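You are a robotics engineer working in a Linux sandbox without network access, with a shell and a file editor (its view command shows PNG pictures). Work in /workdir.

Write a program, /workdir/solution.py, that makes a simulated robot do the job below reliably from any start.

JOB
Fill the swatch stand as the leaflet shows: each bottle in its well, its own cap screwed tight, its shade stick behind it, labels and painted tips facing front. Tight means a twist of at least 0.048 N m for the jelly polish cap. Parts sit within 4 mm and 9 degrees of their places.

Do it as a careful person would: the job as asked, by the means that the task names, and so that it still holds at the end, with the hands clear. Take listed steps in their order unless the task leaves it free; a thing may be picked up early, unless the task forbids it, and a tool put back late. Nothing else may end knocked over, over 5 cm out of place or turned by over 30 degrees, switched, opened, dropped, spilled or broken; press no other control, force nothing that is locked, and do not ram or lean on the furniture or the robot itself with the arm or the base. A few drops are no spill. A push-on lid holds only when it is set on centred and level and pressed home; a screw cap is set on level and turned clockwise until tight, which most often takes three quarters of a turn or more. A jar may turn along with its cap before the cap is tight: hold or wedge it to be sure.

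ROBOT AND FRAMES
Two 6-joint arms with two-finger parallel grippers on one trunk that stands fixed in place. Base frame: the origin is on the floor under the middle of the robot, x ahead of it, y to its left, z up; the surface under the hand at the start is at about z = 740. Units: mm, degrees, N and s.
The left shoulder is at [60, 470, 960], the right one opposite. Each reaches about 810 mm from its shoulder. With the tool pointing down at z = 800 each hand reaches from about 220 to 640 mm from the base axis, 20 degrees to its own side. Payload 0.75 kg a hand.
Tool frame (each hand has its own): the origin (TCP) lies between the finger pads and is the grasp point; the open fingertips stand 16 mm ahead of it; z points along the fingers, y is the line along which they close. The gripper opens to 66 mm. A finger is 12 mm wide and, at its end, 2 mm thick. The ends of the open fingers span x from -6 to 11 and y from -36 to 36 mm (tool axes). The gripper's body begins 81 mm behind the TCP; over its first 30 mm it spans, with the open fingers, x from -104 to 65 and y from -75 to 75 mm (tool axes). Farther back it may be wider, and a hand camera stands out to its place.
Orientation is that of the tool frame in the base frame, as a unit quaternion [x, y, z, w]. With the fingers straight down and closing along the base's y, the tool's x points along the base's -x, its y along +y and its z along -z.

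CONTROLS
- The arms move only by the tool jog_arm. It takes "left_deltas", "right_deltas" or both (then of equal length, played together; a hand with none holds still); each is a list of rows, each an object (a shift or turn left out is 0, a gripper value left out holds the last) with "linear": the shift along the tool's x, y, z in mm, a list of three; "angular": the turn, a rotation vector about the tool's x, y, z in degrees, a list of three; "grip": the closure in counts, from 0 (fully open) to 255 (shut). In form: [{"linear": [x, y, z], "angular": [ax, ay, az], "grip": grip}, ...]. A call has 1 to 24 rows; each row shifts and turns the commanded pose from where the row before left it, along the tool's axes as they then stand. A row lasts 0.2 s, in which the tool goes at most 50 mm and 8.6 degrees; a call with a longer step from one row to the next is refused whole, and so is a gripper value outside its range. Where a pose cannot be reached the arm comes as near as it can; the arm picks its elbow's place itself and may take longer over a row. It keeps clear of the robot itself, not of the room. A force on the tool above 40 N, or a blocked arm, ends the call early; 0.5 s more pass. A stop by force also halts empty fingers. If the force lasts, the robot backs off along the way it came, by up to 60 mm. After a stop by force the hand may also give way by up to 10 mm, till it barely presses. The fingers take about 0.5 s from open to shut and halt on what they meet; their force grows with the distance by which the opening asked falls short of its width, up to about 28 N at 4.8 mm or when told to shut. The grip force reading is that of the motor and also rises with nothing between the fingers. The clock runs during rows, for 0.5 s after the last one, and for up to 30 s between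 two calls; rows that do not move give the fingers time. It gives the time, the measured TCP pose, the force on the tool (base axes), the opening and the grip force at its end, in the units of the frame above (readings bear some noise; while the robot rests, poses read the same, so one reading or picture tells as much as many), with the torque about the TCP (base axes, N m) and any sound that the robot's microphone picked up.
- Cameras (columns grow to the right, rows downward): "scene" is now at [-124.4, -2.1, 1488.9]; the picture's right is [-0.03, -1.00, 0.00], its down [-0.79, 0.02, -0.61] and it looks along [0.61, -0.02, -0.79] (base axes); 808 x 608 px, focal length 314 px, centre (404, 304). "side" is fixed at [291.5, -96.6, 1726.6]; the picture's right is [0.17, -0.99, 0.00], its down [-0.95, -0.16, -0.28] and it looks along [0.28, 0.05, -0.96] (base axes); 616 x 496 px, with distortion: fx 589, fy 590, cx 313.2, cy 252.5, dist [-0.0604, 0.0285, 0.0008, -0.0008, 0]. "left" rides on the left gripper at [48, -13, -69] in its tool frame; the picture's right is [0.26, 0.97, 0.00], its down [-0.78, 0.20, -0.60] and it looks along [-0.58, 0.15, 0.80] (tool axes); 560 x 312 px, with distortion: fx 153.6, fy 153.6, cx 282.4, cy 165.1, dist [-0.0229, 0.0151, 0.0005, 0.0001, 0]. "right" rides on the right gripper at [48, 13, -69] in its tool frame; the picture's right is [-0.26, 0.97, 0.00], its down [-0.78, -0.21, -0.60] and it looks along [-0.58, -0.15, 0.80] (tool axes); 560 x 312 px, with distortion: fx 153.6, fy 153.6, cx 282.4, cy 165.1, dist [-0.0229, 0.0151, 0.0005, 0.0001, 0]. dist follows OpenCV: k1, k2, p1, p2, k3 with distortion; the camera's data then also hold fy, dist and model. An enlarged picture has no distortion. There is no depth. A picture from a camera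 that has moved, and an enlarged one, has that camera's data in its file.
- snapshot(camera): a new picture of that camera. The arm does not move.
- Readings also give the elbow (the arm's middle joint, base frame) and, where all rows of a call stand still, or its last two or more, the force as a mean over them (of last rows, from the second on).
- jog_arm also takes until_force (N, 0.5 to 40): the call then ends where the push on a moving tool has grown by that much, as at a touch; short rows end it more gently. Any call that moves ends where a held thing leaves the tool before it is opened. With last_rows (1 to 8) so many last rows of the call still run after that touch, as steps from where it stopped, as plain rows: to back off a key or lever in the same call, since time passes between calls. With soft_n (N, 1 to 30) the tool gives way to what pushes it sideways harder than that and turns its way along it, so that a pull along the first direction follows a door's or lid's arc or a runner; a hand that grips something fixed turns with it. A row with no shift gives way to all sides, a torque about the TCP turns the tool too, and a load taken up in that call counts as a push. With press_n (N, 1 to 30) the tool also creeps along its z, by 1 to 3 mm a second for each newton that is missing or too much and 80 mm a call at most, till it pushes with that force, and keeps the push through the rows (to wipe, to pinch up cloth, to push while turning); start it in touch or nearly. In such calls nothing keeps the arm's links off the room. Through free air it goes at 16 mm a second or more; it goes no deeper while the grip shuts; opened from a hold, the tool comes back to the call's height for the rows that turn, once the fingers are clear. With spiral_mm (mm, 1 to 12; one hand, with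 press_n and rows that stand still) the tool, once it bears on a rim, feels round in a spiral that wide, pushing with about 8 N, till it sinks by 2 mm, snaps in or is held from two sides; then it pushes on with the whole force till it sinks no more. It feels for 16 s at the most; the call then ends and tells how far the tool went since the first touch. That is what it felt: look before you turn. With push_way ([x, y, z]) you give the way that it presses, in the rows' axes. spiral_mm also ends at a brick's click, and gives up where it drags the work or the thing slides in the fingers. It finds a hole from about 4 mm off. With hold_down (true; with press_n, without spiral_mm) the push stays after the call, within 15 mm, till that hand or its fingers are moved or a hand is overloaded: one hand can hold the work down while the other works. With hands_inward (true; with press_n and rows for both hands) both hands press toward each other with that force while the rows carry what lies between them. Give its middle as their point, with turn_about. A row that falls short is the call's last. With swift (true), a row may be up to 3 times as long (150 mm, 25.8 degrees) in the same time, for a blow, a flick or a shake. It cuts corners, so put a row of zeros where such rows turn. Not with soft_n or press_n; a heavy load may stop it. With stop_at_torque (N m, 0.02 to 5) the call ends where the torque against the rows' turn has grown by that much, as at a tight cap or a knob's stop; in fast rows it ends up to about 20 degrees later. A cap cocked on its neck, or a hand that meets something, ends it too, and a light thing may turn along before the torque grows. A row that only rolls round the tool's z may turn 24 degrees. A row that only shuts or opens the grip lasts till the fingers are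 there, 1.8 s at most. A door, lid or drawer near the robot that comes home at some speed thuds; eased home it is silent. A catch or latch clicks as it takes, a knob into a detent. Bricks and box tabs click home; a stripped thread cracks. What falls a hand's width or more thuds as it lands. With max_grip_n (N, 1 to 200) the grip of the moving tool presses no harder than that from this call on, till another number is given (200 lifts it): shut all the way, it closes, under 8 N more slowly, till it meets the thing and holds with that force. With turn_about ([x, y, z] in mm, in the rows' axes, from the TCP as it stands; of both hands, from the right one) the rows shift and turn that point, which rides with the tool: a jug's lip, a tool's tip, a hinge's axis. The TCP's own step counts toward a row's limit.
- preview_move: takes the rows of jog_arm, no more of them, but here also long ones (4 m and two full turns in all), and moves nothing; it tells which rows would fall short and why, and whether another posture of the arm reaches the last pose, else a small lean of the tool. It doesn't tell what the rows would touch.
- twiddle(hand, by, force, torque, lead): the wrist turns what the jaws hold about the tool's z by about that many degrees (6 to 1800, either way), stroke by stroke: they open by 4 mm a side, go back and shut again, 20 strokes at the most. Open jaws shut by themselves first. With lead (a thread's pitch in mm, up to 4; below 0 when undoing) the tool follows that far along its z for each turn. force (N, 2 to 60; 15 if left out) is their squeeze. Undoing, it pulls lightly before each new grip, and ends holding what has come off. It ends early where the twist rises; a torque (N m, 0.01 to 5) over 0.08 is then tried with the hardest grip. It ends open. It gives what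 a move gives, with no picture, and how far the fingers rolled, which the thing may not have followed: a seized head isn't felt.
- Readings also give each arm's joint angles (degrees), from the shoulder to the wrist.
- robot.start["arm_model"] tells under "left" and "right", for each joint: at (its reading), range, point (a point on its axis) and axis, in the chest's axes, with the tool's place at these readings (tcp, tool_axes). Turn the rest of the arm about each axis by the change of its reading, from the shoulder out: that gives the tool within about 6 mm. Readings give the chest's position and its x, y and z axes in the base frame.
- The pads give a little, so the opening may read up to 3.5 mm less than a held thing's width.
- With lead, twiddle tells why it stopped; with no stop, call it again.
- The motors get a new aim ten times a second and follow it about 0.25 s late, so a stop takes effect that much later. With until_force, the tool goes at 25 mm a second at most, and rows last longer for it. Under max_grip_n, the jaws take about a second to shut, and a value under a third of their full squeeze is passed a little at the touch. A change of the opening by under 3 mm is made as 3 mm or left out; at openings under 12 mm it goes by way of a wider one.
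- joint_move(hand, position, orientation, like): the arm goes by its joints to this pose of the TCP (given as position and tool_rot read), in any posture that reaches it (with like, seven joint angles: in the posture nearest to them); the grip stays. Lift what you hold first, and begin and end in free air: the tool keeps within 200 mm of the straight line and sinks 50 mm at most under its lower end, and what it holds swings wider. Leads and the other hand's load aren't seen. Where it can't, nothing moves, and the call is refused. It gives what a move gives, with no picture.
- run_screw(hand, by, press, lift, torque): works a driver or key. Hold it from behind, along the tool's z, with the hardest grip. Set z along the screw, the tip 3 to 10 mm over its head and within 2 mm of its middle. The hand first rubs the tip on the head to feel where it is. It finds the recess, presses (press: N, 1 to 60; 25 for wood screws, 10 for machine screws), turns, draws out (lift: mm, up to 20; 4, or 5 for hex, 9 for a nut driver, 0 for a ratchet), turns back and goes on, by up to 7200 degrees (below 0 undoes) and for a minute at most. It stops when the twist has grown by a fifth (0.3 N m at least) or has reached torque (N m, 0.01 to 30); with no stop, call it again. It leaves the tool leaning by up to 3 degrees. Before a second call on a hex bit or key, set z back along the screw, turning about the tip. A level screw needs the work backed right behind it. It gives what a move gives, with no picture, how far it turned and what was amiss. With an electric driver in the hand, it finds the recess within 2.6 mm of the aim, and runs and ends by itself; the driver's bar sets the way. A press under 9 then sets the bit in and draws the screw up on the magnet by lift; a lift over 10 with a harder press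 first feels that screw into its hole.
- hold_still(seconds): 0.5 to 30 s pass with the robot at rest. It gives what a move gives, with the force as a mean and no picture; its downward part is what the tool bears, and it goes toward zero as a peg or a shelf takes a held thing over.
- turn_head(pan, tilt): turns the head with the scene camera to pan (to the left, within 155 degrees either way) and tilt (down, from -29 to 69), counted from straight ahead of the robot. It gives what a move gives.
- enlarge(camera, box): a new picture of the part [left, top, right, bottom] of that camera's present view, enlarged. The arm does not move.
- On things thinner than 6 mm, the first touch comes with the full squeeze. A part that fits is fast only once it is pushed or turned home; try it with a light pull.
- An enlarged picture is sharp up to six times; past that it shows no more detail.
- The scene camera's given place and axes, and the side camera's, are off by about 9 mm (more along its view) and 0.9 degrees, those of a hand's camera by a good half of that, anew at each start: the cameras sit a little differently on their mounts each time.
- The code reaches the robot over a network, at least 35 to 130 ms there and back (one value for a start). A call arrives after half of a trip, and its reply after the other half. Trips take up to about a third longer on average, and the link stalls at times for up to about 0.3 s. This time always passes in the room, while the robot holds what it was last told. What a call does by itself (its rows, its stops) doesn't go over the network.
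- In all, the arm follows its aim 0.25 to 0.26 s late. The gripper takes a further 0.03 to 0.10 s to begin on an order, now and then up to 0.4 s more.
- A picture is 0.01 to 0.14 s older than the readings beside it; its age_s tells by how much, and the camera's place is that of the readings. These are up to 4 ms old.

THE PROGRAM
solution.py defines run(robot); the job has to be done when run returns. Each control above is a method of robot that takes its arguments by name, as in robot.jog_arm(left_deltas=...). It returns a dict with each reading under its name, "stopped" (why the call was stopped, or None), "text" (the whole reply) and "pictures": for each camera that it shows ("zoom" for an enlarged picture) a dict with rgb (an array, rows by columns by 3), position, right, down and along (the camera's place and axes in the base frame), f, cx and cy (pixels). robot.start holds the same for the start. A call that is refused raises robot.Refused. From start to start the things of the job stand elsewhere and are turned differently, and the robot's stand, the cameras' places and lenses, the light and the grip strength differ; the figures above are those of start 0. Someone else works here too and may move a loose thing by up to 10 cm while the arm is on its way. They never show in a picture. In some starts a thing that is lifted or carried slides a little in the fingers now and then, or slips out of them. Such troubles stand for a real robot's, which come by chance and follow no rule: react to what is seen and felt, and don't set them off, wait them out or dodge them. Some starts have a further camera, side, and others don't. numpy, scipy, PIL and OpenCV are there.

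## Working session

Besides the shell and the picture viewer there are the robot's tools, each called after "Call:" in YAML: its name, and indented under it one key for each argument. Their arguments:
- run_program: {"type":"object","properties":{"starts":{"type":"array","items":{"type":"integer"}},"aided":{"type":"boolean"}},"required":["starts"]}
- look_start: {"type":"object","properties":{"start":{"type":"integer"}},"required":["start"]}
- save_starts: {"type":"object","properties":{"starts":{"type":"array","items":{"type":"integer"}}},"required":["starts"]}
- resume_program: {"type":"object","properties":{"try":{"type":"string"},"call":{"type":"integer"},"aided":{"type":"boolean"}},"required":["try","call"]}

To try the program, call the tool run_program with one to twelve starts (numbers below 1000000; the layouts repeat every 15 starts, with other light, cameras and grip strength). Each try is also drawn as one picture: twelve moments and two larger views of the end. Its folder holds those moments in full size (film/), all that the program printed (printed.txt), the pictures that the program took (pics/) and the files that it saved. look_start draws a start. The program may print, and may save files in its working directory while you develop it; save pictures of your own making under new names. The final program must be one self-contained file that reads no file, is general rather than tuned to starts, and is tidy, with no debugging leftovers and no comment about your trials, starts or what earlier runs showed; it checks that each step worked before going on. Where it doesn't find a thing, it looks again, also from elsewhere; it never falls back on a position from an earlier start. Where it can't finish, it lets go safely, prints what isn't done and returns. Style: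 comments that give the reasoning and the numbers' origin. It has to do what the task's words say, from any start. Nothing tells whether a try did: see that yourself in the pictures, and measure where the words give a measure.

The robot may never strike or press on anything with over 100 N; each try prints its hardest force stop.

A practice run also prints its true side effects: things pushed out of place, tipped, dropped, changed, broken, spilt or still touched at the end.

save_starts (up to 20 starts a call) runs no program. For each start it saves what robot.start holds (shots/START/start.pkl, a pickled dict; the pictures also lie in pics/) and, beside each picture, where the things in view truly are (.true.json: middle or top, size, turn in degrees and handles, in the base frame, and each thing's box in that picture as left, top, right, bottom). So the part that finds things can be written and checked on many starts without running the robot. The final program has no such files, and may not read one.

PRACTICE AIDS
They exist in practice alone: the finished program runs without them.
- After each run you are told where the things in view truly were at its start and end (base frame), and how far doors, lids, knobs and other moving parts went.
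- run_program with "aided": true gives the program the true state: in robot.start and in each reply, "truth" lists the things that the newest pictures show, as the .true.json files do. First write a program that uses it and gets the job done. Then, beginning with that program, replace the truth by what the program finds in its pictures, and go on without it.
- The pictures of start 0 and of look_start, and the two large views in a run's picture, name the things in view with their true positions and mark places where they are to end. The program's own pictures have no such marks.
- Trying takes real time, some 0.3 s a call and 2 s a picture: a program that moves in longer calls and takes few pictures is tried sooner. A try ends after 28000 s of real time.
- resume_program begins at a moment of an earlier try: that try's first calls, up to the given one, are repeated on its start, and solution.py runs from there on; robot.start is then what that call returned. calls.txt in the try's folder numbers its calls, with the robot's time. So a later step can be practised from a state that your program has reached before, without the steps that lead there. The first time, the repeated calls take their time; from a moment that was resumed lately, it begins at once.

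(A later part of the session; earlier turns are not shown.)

View /workdir/pics/a.png

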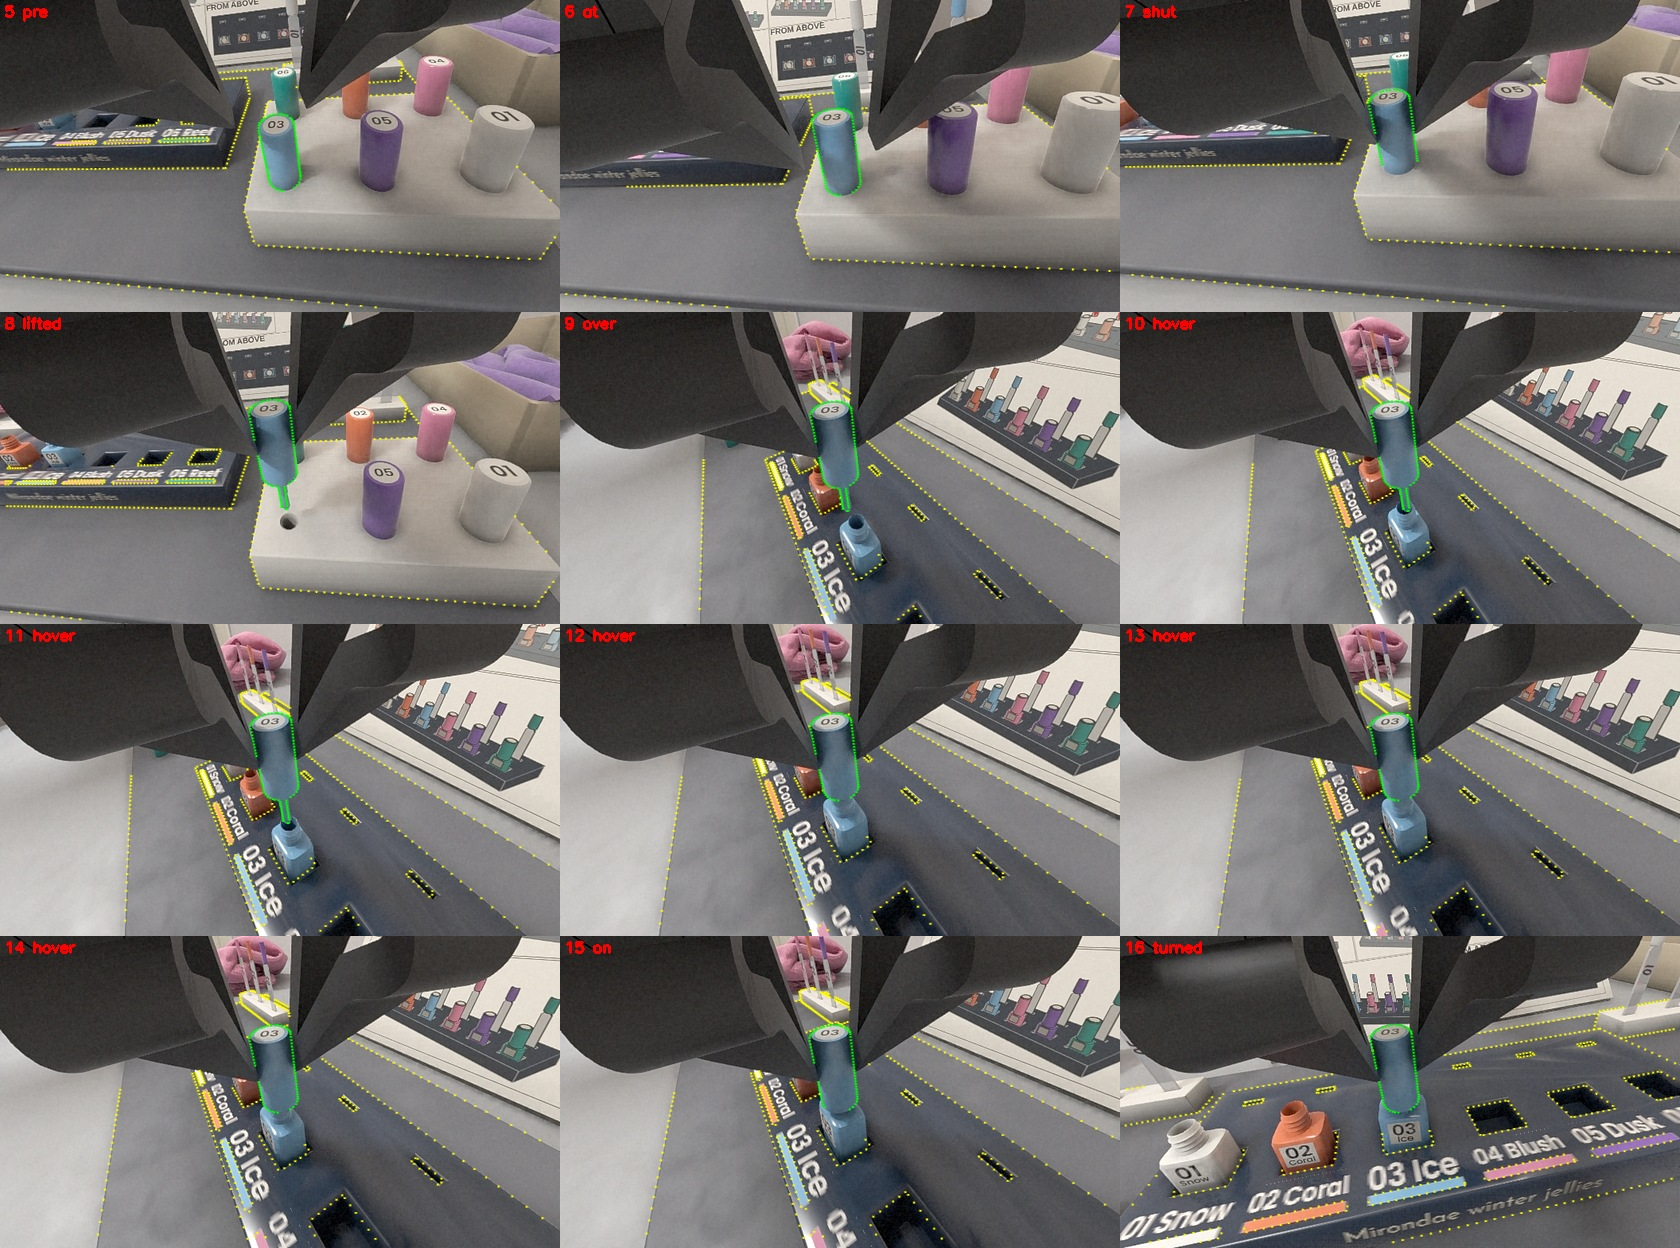

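```bash
cd /workdir; ls; ls src dev runs; wc -l src/*; cat src/a_geom.py src/b_model.py
```

```text
dev
pics
runs
shots
solution.py
src
start0
dev:
cal0.py
cal1.pkl
cal1.py
cal1.txt
cal2.pkl
cal2.py
cal2.txt
cal3.pkl
cal3.py
cal4.py
cal5.pkl
cal5.py
ctl0.py
devlib.py
dims.py
dims2.py
e1.py
e2.py
e3.py
e4.py
e5.py
e6.py
e7.py
e8.py
e9.py
fing.py
kin.py
lib.py
mk.sh
mon.py
prim.py
views.pkl
vis0.py
viz.py

runs:
002_start1
003_start0
004_start0
005_start17
005_start2
006_start2
006_start33
007_start2
008_start11
008_start2
008_start3
008_start8
009_start2
010_start2
011_start2
012_start2

src:
a_geom.py
b_model.py
c_vision.py
d_arm.py
e_world.py
  145 src/a_geom.py
   71 src/b_model.py
  180 src/c_vision.py
  194 src/d_arm.py
  134 src/e_world.py
  724 total
import math

import cv2
import numpy as np
from scipy.ndimage import gaussian_filter1d
from scipy.spatial import ConvexHull
from scipy.spatial.transform import Rotation

# --------------------------------------------------------------------------------------
# Poses: 4 x 4 matrices, in mm and degrees
# --------------------------------------------------------------------------------------
X, Y, Z = np.eye(3)
RAD = math.pi / 180


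def turn(vector):
    """The rotation matrix of a rotation vector."""
    return cv2.Rodrigues(np.asarray(vector, float) * RAD)[0]


def turn_of(matrix):
    """The rotation vector of a rotation matrix (or of a pose)."""
    return Rotation.from_matrix(matrix[:3, :3]).as_rotvec() / RAD


def pose(rotation=np.eye(3), position=(0, 0, 0)):
    result = np.eye(4)
    result[:3, :3], result[:3, 3] = rotation, position
    return result


def shift(vector):
    return pose(position=vector)


def inverse(frame):
    return pose(frame[:3, :3].T, -frame[:3, :3].T @ frame[:3, 3])


def apply(frame, points):
    return np.asarray(points) @ frame[:3, :3].T + frame[:3, 3]


def unit(vectors):
    return vectors / (np.linalg.norm(vectors, axis=-1, keepdims=True) + 1e-12)


def motion(twist, pivot):
    """The motion that turns about pivot by twist[:3] and then shifts by twist[3:]."""
    rotation = turn(twist[:3])
    return pose(rotation, pivot + twist[3:] - rotation @ pivot)


def twist_between(start, end, point=(0, 0, 0)):
    """Turn from one pose to another, and the shift of a point that rides with them."""
    return np.r_[turn_of(end @ inverse(start)), apply(end, point) - apply(start, point)]


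def between(start, end, share):
    return motion(share * twist_between(start, end), start[:3, 3]) @ start


def repivot(old, new):
    """The matrix that turns a small twist about one pivot into the same twist about another."""
    result = np.eye(6)
    result[3:, :3] = np.cross(np.eye(3), new - old).T * RAD
    return result


def spread(turns, shifts, axes=np.eye(3)):
    """The covariance of a twist, from standard deviations about and along the given axes."""
    both = np.kron(np.eye(2), axes)
    return both @ np.diag(np.r_[turns * np.ones(3), shifts * np.ones(3)] ** 2) @ both.T


def hand_pose(position, yaw=0, tilt=0):
    """Fingers down, swung forward by tilt, then turned about the vertical by yaw."""
    return pose(turn(yaw * Z) @ turn((180 - tilt) * Y), position)


# --------------------------------------------------------------------------------------
# Shapes: everything is made of convex solids
# --------------------------------------------------------------------------------------
class Solid:
    """A convex solid, with its planes and with marks along its edges.

    step is the way in which the colour changes from the solid to what lies beside it in a
    picture (zero where that isn't known).
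    """

    def __init__(self, corners, step=(0, 0, 0), spacing=1.5):
        self.corners = np.array(corners, float)
        self.step = unit(np.array(step, float))
        hull = ConvexHull(self.corners)
        self.planes = np.unique(hull.equations.round(4), axis=0)
        self.middle = (self.corners.min(0) + self.corners.max(0)) / 2
        self.radius = np.linalg.norm(self.corners - self.middle, axis=1).max()
        marks, left_over = [], spacing / 2
        for face, others in enumerate(hull.neighbors):
            for k, other in enumerate(others):
                normals = hull.equations[[face, other], :3]
                if other > face and normals[0] @ normals[1] < 0.9999:
                    a, b = self.corners[np.delete(hull.simplices[face], k)]
                    length = np.linalg.norm(b - a)
                    marks += [[a + (b - a) * s / length, (b - a) / length, *normals]
                              for s in np.arange(left_over, length, spacing)]
                    left_over = (left_over - length) % spacing
        self.marks = np.array(marks)    # point, direction and the two faces' normals

    def outline(self, eye):
        """The marks that lie on the outline as seen from eye: point, direction, outward."""
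        facing = ((self.marks[:, :1] - eye) * self.marks[:, 2:]).sum(2)
        marks = self.marks[facing[:, 0] * facing[:, 1] < 0]
        return np.stack([marks[:, 0], marks[:, 1], unit(marks[:, 2] + marks[:, 3]),
                         np.tile(self.step, (len(marks), 1))], 1)

    def distance(self, points):
        """How far the points lie outside (never more than the true distance)."""
        return (points @ self.planes[:, :3].T + self.planes[:, 3]).max(-1)

    def hides(self, eye, points, reach=1.0):
        """Whether the sight lines to the points, lengthened by reach, cut the solid."""
        near = self.planes[:, :3] @ eye + self.planes[:, 3] + 0.1
        rate = (points - eye) @ self.planes[:, :3].T
        rate[abs(rate) < 1e-9] = 1e-9
        crossing = -near / rate
        return (np.where(rate < 0, crossing, 0).max(1).clip(0)
                < np.where(rate > 0, crossing, reach).min(1).clip(None, reach))


def box(xs, ys, zs, **more):
    return Solid([(x, y, z) for x in xs for y in ys for z in zs], **more)


def ring(radius, z, sides=24):
    angles = np.arange(sides) * 2 * math.pi / sides
    return np.c_[radius * np.cos(angles), radius * np.sin(angles), np.full(sides, z)]


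def rounded(half_x, half_y, radius, z):
    """The corners of a level rectangle with rounded corners."""
    angles = np.linspace(0, math.pi / 2, 4)
    return np.array([(sx * (half_x - radius + radius * math.cos(a)),
                      sy * (half_y - radius + radius * math.sin(a)), z)
                     for sx in (1, -1) for sy in (1, -1) for a in angles])


# --------------------------------------------------------------------------------------
# The kit, measured in enlarged pictures. All work is done in the kit's frame: its origin is
# the middle of the row of wells on the stand's top, x points to the back, y to the left.
# --------------------------------------------------------------------------------------
NAMES = ('01 Snow', '02 Coral', '03 Ice', '04 Blush', '05 Dusk', '06 Reef')
COLOURS = np.array([(235, 232, 228), (225, 100, 45), (115, 170, 220),
                    (220, 115, 160), (115, 60, 175), (25, 140, 120)], float)
LIGHTER, DARKER = np.ones(3), -np.ones(3)
MAT_Z, TABLE_Z, RACK_Z = -24.0, -32.0, 5.7
WELLS = [np.array([0, 46 * (2.5 - i), 0]) for i in range(6)]
SLOTS = [well + 44.7 * X for well in WELLS]
TABLE = box((-400, 400), (-900, 900), (TABLE_Z - 50, TABLE_Z), spacing=500)
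MAT = box((-95, 124.7), (-309.7, 309.7), (TABLE_Z, MAT_Z), step=LIGHTER, spacing=6)
STAND = box((-30.4, 60.85), (-141.8, 141.8), (MAT_Z, 0), spacing=4)
RACK = box((-78, 7.9), (-298.2, -172.4), (MAT_Z, RACK_Z), step=DARKER, spacing=4)
HOLDERS = [box((74.8, 96.6), (s * 178.4, s * 298), (MAT_Z, -5.2), step=DARKER, spacing=4)
           for s in (1, -1)]
FURNITURE = [TABLE, MAT, STAND, RACK] + HOLDERS


def patch(middle, half_x, half_y, step, spacing):
    """A flat rectangle on the stand's top."""
    return box(middle[0] + np.array([-half_x, half_x]), middle[1] + np.array([-half_y, half_y]),
               (0, 0.02), step=step, spacing=spacing)


BARS = [patch(well - 26.2 * X, 1.75, 18.95, (50, 60, 80) - colour, 3)
        for well, colour in zip(WELLS, COLOURS)]
LANDMARKS = (FURNITURE[1:] + BARS + [patch(well, 8.7, 11.75, LIGHTER, 3) for well in WELLS]
             + [patch(slot, 1.65, 5.75, LIGHTER, 2.5) for slot in SLOTS])


def shape_of(kind, shade):
    """The solids of a part. Its z runs up its axis and its front faces -x."""
    colour = COLOURS[shade]
    # Beside a coloured part all is more or less grey; beside a white one it is darker.
    step = colour.mean() - colour if shade else DARKER
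    if kind == 'bottle':        # body and neck; the origin is under its foot
        levels = ((2.2, 0), (0.7, 0.9), (0, 2.6), (0, 28.3), (0.8, 30.1), (2.6, 30.9))
        return [Solid(np.vstack([rounded(8 - d, 11.1 - d, 3.9 - 0.7 * d, z) for d, z in levels]), step),
                Solid(np.vstack([ring(5.15, 30.9), ring(5.15, 39.8)]), step)]
    if kind == 'cap':           # body and brush; the origin is the middle of its rim
        return [Solid(np.vstack([ring(8.2, 0), ring(8.2, 33.7), ring(7.6, 34.3)]), step),
                Solid(np.vstack([ring(1.5, 0, 8), ring(1.5, -24, 8)]), step)]
    return [box((-0.8, 0.8), (-5.15, 5.15), (0, 75)),      # clear blade and painted tip
            box((-0.8, 0.4), (-5.5, 5.5), (75, 100), step=step)]


# --------------------------------------------------------------------------------------
# The hand, in the tool's frame
# --------------------------------------------------------------------------------------
def finger(side, sections, **more):
    """A finger of the shut hand, from cross-sections (z, x from, x to, y from, y to)."""
    return Solid([(x, side * y, z) for z, x0, x1, y0, y1 in sections
                  for x in (x0, x1) for y in (y0, y1)], **more)


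# The fingers are wedges that lean inward, so they pinch with their ends.
WEDGE = ((16, -0.3, 9.7, -0.1, 1.55), (-20, -14.1, 15.9, 3.5, 17.6))
FINGER_ENDS = {side: finger(side, WEDGE, step=LIGHTER, spacing=1) for side in (1, -1)}
FINGER_ROOTS = {side: finger(side, (WEDGE[1], (-45, -25, 30, 4, 26), (-81, -30, 32, 4, 26)), spacing=6)
                for side in (1, -1)}
PALM = [box((-30, 30), (-75, 75), (-160, -81), spacing=12),      # rail and motor
        box((34, 65), (-27, 27), (-100, -62), spacing=6),        # camera
        box((-104, -30), (-30, 30), (-150, -81), spacing=12)]    # bracket


def finger_solids(frame, opening, *sets):
    return [(fingers[side], frame @ shift(side * opening / 2 * Y)) for fingers in sets for side in (1, -1)]
```

```bash
cd /workdir; cat src/c_vision.py src/d_arm.py
```

```text
# --------------------------------------------------------------------------------------
# Seeing: the outlines of the solids are laid onto the edges in a picture
# --------------------------------------------------------------------------------------
def camera_pose(picture):
    u, _, v = np.linalg.svd(np.array([picture['right'], picture['down'], picture['along']]).T)
    return pose(u @ v, picture['position'])


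class View:
    """An enlarged picture (these have no distortion) and its camera's pose."""

    def __init__(self, picture, frame=None):
        self.image = picture['rgb'].astype(np.float32)
        self.size = np.array(self.image.shape[1::-1])
        self.focal = picture['f']
        self.centre = np.array([picture['cx'], picture['cy']]) - 0.5    # pixel middles
        self.pose = camera_pose(picture) if frame is None else frame

    def project(self, points):
        """Pixels and depths of points."""
        local = (points - self.pose[:3, 3]) @ self.pose[:3, :3]
        depth = np.maximum(local[..., 2], 1e-3)
        return self.centre + self.focal * local[..., :2] / depth[..., None], depth

    def shows(self, points, border=4):
        pixels, depth = self.project(points)
        return ((pixels > border) & (pixels < self.size - 1 - border)).all(-1) & (depth > 20)

    def on_level(self, pixels, z):
        """The points at height z that these pixels show."""
        flat = (pixels - self.centre) / self.focal
        rays = np.concatenate([flat, np.ones_like(flat[..., :1])], -1) @ self.pose[:3, :3].T
        return self.pose[:3, 3] + rays * (z - self.pose[2, 3]) / rays[..., 2:]

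    def sample(self, pixels, image=None):
        image = self.image if image is None else image
        grid = pixels.reshape(len(pixels), -1, 2).astype(np.float32)
        values = cv2.remap(image, grid, None, cv2.INTER_LINEAR, borderMode=cv2.BORDER_REPLICATE)
        return values.reshape(pixels.shape[:-1] + image.shape[2:])

    def normals(self, marks):
        """Pixels of outline marks, and the outward unit normals there."""
        pixels = self.project(marks[:, 0])[0]
        along = unit(self.project(marks[:, 0] + 0.05 * marks[:, 1])[0] - pixels)
        outward = self.project(marks[:, 0] + 0.05 * marks[:, 2])[0] - pixels
        normals = along[:, ::-1] * (1, -1)
        return pixels, normals * np.sign((normals * outward).sum(1, keepdims=True))

    def edges(self, marks, radius):
        """For each mark the nearest fitting edge within radius pixels: pixel, normal, weight."""
        pixels, normals = self.normals(marks)
        across = np.arange(-radius - 3, radius + 3.1, 0.5)
        lines = pixels[:, None] + across[:, None] * normals[:, None]
        aside = 1.5 * normals[:, None, ::-1] * (1, -1)
        profile = sum(self.sample(lines + k * aside) for k in (-1, 0, 1)) / 3
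        slope = 2 * gaussian_filter1d(profile, 1.6, axis=1, order=1)
        strength = np.linalg.norm(slope, axis=2)
        step = marks[:, 3:]
        fitting = (slope * step).sum(2) >= 0.25 * strength * np.linalg.norm(step, axis=2)
        peaks = (strength >= np.roll(strength, 1, 1)) & (strength > np.roll(strength, -1, 1))
        merit = (np.sqrt(strength) * np.exp(-0.5 * (across / radius) ** 2)
                 * (peaks & fitting & (abs(across) <= radius)))
        best, rows = merit.argmax(1).clip(1, len(across) - 2), np.arange(len(marks))
        before, peak, after = (strength[rows, best + k] for k in (-1, 0, 1))
        vertex = (0.5 * (before - after) / np.minimum(before - 2 * peak + after, -1e-6)).clip(-1, 1)
        # The grain makes slopes of about one grey level a pixel; ten are a clear edge.
        weights = ((peak - 1.5) / 10).clip(0, 1) * (merit.max(1) > 0)
        return pixels + (across[best] + vertex / 2)[:, None] * normals, normals, weights

    def evidence(self, marks, points, blur):
        """How well the marks lie on edges (0 to 1), for many sets of their points."""
        smooth = cv2.GaussianBlur(self.image, (0, 0), blur)
        slopes = [cv2.Sobel(smooth, -1, *order) * (blur / 8) for order in ((1, 0), (0, 1))]
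        scale = np.sqrt((slopes[0] ** 2 + slopes[1] ** 2).sum(2, keepdims=True) + 9)
        normals, step = self.normals(marks)[1].astype(np.float32), marks[:, 3].astype(np.float32)
        pixels = self.project(points)[0]
        slope = sum(self.sample(pixels, s / scale) * normals[:, k:k + 1] for k, s in enumerate(slopes))
        fit = np.where(step.any(1), (slope * step).sum(2).clip(0) ** 2, 0.6 * (slope ** 2).sum(2))
        return fit * ((pixels > 0) & (pixels < self.size)).all(-1)


def moved(frame, marks):
    """Outline marks after a motion."""
    result = marks.copy()
    result[:, :3] = marks[:, :3] @ frame[:3, :3].T
    result[:, 0] += frame[:3, 3]
    return result


def hidden(eye, points, screens):
    """Which points are hidden from eye by any of the (solid, pose) pairs."""
    result = np.zeros(len(points), bool)
    rays = unit(points - eye)
    for solid, frame in screens:
        near = np.linalg.norm(np.cross(rays, apply(frame, solid.middle) - eye), axis=1) < solid.radius
        if near.any():
            back = inverse(frame)
            result[near] |= solid.hides(apply(back, eye), apply(back, points[near]))
    return result


def visible_marks(view, solids, frame, screens, alike=False):
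    """The outline marks that a view shows of solids at a pose. Between solids that are alike
    in colour there is no edge."""
    eye = apply(inverse(frame), view.pose[:3, 3])
    marks = [solid.outline(eye) for solid in solids]
    if alike:
        marks = [m[~np.any([other.hides(eye, m[:, 0], 9) for other in solids], 0)] for m in marks]
    marks = moved(frame, np.concatenate(marks))
    marks = marks[view.shows(marks[:, 0])]
    return marks[~hidden(view.pose[:3, 3], marks[:, 0], screens)]


def pixel_rates(view, points, normals, pivot):
    """How fast points move along the normals in the picture as a twist about pivot grows."""
    pixels, depth = view.project(points)
    outward = ((pixels - view.centre) * normals).sum(1)
    rates = np.c_[view.focal * normals, -outward] / depth[:, None] @ view.pose[:3, :3].T
    return np.c_[np.cross(points - pivot, rates) * RAD, rates]


def rough_twist(sights, pivot, doubt):
    """Find the twist that lays marks on edges by drawing many and breeding from the best."""
    random = np.random.default_rng(0)
    sights = [(view, marks[random.permutation(len(marks))[:200]]) for view, marks in sights]
    rates = [pixel_rates(view, marks[:, 0], view.normals(marks)[1], pivot) for view, marks in sights]
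    stiffness, best, scatter = np.linalg.inv(doubt), np.zeros((1, 6)), doubt
    for stage in range(7):
        widths = [math.sqrt(np.median((rate @ scatter * rate).sum(1))) for rate in rates]
        if max(widths) < 1.5:
            break
        count = int(np.clip(150 * max(widths), 400, 800 if stage else 3000))
        twists = best[random.integers(len(best), size=count)]
        twists[len(best):] += random.multivariate_normal(
            np.zeros(6), scatter / (4 if stage else 1), count - len(best))
        turns = Rotation.from_rotvec(-twists[:, :3] * RAD).as_matrix()
        fits = [view.evidence(marks, (marks[:, 0] - pivot) @ turns + pivot + twists[:, None, 3:],
                              np.clip(width / 3, 1, 7))
                for (view, marks), width in zip(sights, widths)]
        merit = 100 * np.hstack(fits).mean(1) - 0.5 * (twists @ stiffness * twists).sum(1)
        best = twists[np.argsort(-merit)[:30]]
        scatter = np.cov(best.T) + doubt / 2000
    return best[0]


def align(sights_at, pivot, doubt):
    """Move a model onto the edges in one or more views.

    sights_at(motion) lists (view, visible marks) of the model after that motion; doubt is the
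    covariance of its twist about pivot. Gives the twist, its new covariance and the share of
    the marks that then lie on edges.
    """
    def sights(twist):
        return [(v, m) for v, m in sights_at(motion(twist, pivot)) if len(m) >= 6]

    first, stiffness = sights(np.zeros(6)), np.linalg.inv(doubt)
    if not first:
        return np.zeros(6), doubt, 0.0
    twist = rough_twist(first, pivot, doubt)
    for radius in (5, 3, 2):
        back = inverse(motion(twist, pivot))
        matches = [(v, apply(back, m[:, 0]), *v.edges(m, radius)) for v, m in sights(twist)]
        if not matches:
            return np.zeros(6), doubt, 0.0
        clarity = np.concatenate([match[4] for match in matches])
        for _ in range(4):
            rates, misses = [], []
            for view, points, found, normals, _ in matches:
                points = apply(motion(twist, pivot), points)
                rates.append(pixel_rates(view, points, normals, pivot + twist[3:]))
                misses.append(((found - view.project(points)[0]) * normals).sum(1))
            rates, misses = np.vstack(rates), np.concatenate(misses)
            # Cauchy weights shut out false edges; neighbouring marks share their errors, so
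            # each counts as good to one pixel only.
            weights = clarity / (1 + (4 * misses / radius) ** 2)
            covariance = np.linalg.inv(rates.T * weights @ rates + stiffness)
            twist = twist + covariance @ (rates.T @ (weights * misses) - stiffness @ twist)
    return twist, covariance, float(np.mean((clarity > 0.1) & (abs(misses) < 1.2)))


# --------------------------------------------------------------------------------------
# The arm
# --------------------------------------------------------------------------------------
UPPER_ARM, ELBOW_BEND = math.hypot(60, 300), math.degrees(math.atan2(60, 300))
FOREARM, HAND = 300.0, 199.8        # link lengths, as in robot.start['arm_model']
# Joint ranges with a reserve; the wrist's bend stays off zero, where its two rolls flip.
LOWEST = np.array([-170, -100, 24, -170, 14, -170])
HIGHEST = np.array([170, 66, 170, 170, 118, 170])


class Trouble(Exception):
    """A step did not work out."""


def chain(side, joints):
    """Tool pose in the base frame, and a point and the axis of each joint."""
    steps = ((-side * Z, (60, side * 470, 960)), (Y, (0, 0, 0)), (Y, (60, 0, 300)),
             (-side * Z, (0, 0, FOREARM)), (Y, (0, 0, 0)), (-side * Z, (0, 0, 0)))
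    frame, points, axes = np.eye(4), [], []
    for (axis, offset), angle in zip(steps, joints):
        frame = frame @ pose(turn(axis * angle), offset)
        points.append(frame[:3, 3])
        axes.append(frame[:3, :3] @ axis)
    return frame @ shift(HAND * Z), np.array(points), np.array(axes)


def joints_of(side, tool):
    """The joint angles for a tool pose in the base frame; out of reach, the arm is stretched."""
    wrist = tool[:3, 3] - HAND * tool[:3, 2] - (60, side * 470, 960)
    span = min(np.linalg.norm(wrist), UPPER_ARM + FOREARM - 0.01)
    waist = math.atan2(wrist[1], wrist[0]) / RAD
    lift = math.acos((UPPER_ARM ** 2 + span ** 2 - FOREARM ** 2) / (2 * UPPER_ARM * span)) / RAD
    shoulder = math.atan2(math.hypot(*wrist[:2]), wrist[2]) / RAD - lift - ELBOW_BEND
    elbow = math.acos((span ** 2 - UPPER_ARM ** 2 - FOREARM ** 2) / (2 * UPPER_ARM * FOREARM)) / RAD + ELBOW_BEND
    rest = (turn(waist * Z) @ turn((shoulder + elbow) * Y)).T @ tool[:3, :3]
    return np.array([-side * waist, shoulder, elbow, -side * math.atan2(rest[1, 2], rest[0, 2]) / RAD,
                     math.acos(min(max(rest[2, 2], -1), 1)) / RAD,
                     -side * math.atan2(rest[2, 1], -rest[2, 0]) / RAD])


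def eased(count):
    """Shares of a way that start and stop gently."""
    shares = np.arange(1, count + 1) / count
    return shares ** 2 * (3 - 2 * shares)


class Arm:
    """One arm, whose poses are given in the kit's frame.

    Two faults are learnt as it works. The readings are off, which a Kalman filter on the hand
    camera's pictures puts down to the base's place, a bias of each joint and a small local
    rest. And each joint comes to rest short of its command, by one lag on the way up and
    another on the way down, so the commands are sent ahead by these.
    """
    LOCAL_DOUBT = spread(0.25, 0.9)

    def __init__(self, robot, hand):
        self.robot, self.hand, self.side = robot, hand, 1 if hand == 'left' else -1
        self.read(robot.start)
        self.aim = self.reading                 # the commanded pose, in the base frame
        self.lags = {1: np.array([-0.1, -0.4, -0.5, -0.1, -0.2, -0.3]),
                     -1: np.array([0.1, 1.3, 0.3, 0.4, 0.4, 0.3])}
        self.base, self.bias, self.local = np.eye(4), np.zeros(6), np.zeros(6)
        self.doubt = np.zeros((18, 18))         # of base, bias and local rest
        self.doubt[:6, :6] = spread((0.2, 0.2, 1), 15)
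        self.doubt[6:12, 6:12] = np.diag(np.array([0.3, 1, 1.2, 3, 2, 2.5]) ** 2)
        self.doubt[12:, 12:] = self.LOCAL_DOUBT
        self.camera = robot.start['pictures'][hand]
        self.told_mount = inverse(self.reading) @ camera_pose(self.camera)
        self.mount = self.told_mount            # the camera's true pose in the tool's frame
        self.load = None

    def read(self, reply):
        self.reading = pose(Rotation.from_quat(reply[self.hand + '_tool_rot']).as_matrix(),
                            reply[self.hand + '_position'])
        self.joints = joints_of(self.side, self.reading)
        self.opening = reply[self.hand + '_gripper_width']
        self.reply = reply

    def tool_at(self, joints):
        tool = self.base @ chain(self.side, joints + self.bias)[0]
        return motion(self.local, tool[:3, 3]) @ tool

    @property
    def tool(self):
        return self.tool_at(self.joints)

    def joints_for(self, tool):
        plain = inverse(self.base) @ motion(-self.local, tool[:3, 3]) @ tool
        return joints_of(self.side, plain) - self.bias

    def reserve(self, tool):
        """By how many degrees all joints stay within their ranges at a pose."""
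        joints = self.joints_for(tool)
        return min((joints - LOWEST).min(), (HIGHEST - joints).min())

    # ---- learning where the hand truly is
    def rates(self, pivot):
        """The hand's twist about pivot for a unit change of each of the 18 unknowns."""
        _, points, axes = chain(self.side, self.joints + self.bias)
        points, axes = apply(self.base, points), axes @ self.base[:3, :3].T
        return np.hstack([repivot(np.zeros(3), pivot), np.c_[axes, np.cross(axes, pivot - points) * RAD].T,
                          repivot(self.tool[:3, 3], pivot)])

    def hand_doubt(self, pivot):
        rates = self.rates(pivot)
        return rates @ self.doubt @ rates.T

    def learn(self, twist, pivot, doubt_after):
        """Take in that the hand is off by twist, with the doubt that is left about that."""
        before = self.hand_doubt(pivot)
        gain = self.doubt @ self.rates(pivot).T @ np.linalg.inv(before)
        change = gain @ twist
        self.doubt -= gain @ (before - doubt_after) @ gain.T
        self.base = motion(change[:6], np.zeros(3)) @ self.base
        self.bias, self.local = self.bias + change[6:12], self.local + change[12:]

    def forget(self, kept):
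        """The local rest fades as the arm moves on."""
        self.local = self.local * kept
        self.doubt[12:] *= kept
        self.doubt[:, 12:] *= kept
        self.doubt[12:, 12:] += (1 - kept ** 2) * self.LOCAL_DOUBT

    # ---- moving
    def rows_to(self, aim):
        """Rows that take the command to aim, within a row's limits of 50 mm and 8.6 degrees."""
        twist, rows = twist_between(self.aim, aim), []
        count = math.ceil(max(np.linalg.norm(twist[:3]) / 8, np.linalg.norm(twist[3:]) / 48, 1e-6))
        for k in range(count):
            goal = between(self.aim, aim, 1 / (count - k))
            step, self.aim = inverse(self.aim) @ goal, goal
            rows.append({'linear': step[:3, 3].tolist(), 'angular': turn_of(step).tolist()})
        return rows

    def jog(self, rows, **options):
        before = self.joints
        for first in range(0, len(rows), 24):
            reply = self.robot.jog_arm(**{self.hand + '_deltas': rows[first:first + 24]}, **options)
            self.read(reply)
            if reply['stopped']:
                self.aim = self.reading
                raise Trouble(f'the {self.hand} arm was stopped: {reply["stopped"]}')
        self.forget(math.exp(-0.01 - np.linalg.norm(self.joints - before) / 60))

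    def follow(self, path, free=True):
        """Go through joint angles, a row for each. Only in free air do the lags show."""
        lag = (self.lags[1] + self.lags[-1]) / 2
        ways, rows, before = np.zeros(6), [], self.joints
        smallest = np.array([0.03, 0.03, 0.06, 0.2, 0.1, 0.3])     # about 0.3 mm at the fingers
        for k, joints in enumerate(path):
            ahead = path[min(k + 2, len(path) - 1)] - before
            ways = np.where(abs(ahead) > smallest, np.sign(ahead), ways)
            lag = np.select([ways > 0, ways < 0], [self.lags[1], self.lags[-1]], lag)
            rows += self.rows_to(chain(self.side, joints - lag)[0])
            before = joints
        self.jog(rows + [{}])
        if free:
            for way in (1, -1):
                self.lags[way] += 0.6 * (ways == way) * (self.joints - path[-1]).clip(-1.5, 1.5)

    def swing(self, *stops):
        """Go from one set of joint angles to the next, at up to 150 mm and 35 degrees a second."""
        path = [self.joints]
        for joints in stops:
            start = path[-1]
            distance = np.linalg.norm(twist_between(self.tool_at(start), self.tool_at(joints))[3:])
            count = 2 + int(max(distance / 20, abs(joints - start).max() / 4.5))
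            path += [start + share * (joints - start) for share in eased(count)]
        self.follow(path[1:])

    def line(self, tool, stride=6.0, free=True):
        """Go straight to a pose, by about stride mm a row."""
        start = self.tool
        twist = twist_between(start, tool)
        count = 2 + int(max(np.linalg.norm(twist[3:]) / stride, np.linalg.norm(twist[:3]) / 4))
        self.follow([self.joints_for(between(start, tool, share)) for share in eased(count)], free)

    def settle(self, tool, point=(0, 0, 0), tolerance=0.6, tries=6):
        """Correct till a point of the hand is within tolerance sideways (thrice that in height)."""
        for _ in range(tries):
            miss = twist_between(self.tool, tool, point)
            askew = np.linalg.norm(miss[:3]) > 0.8
            if not askew and np.linalg.norm(miss[3:] * (1, 1, 1 / 3)) < tolerance:
                break
            self.line(tool if askew else shift(miss[3:]) @ self.tool)

    def open_to(self, width):
        self.jog([{'grip': round(255 * (1 - min(width, 66) / 66))}])

    def shut(self, force):
        self.jog([{'grip': 255}], max_grip_n=force)
```

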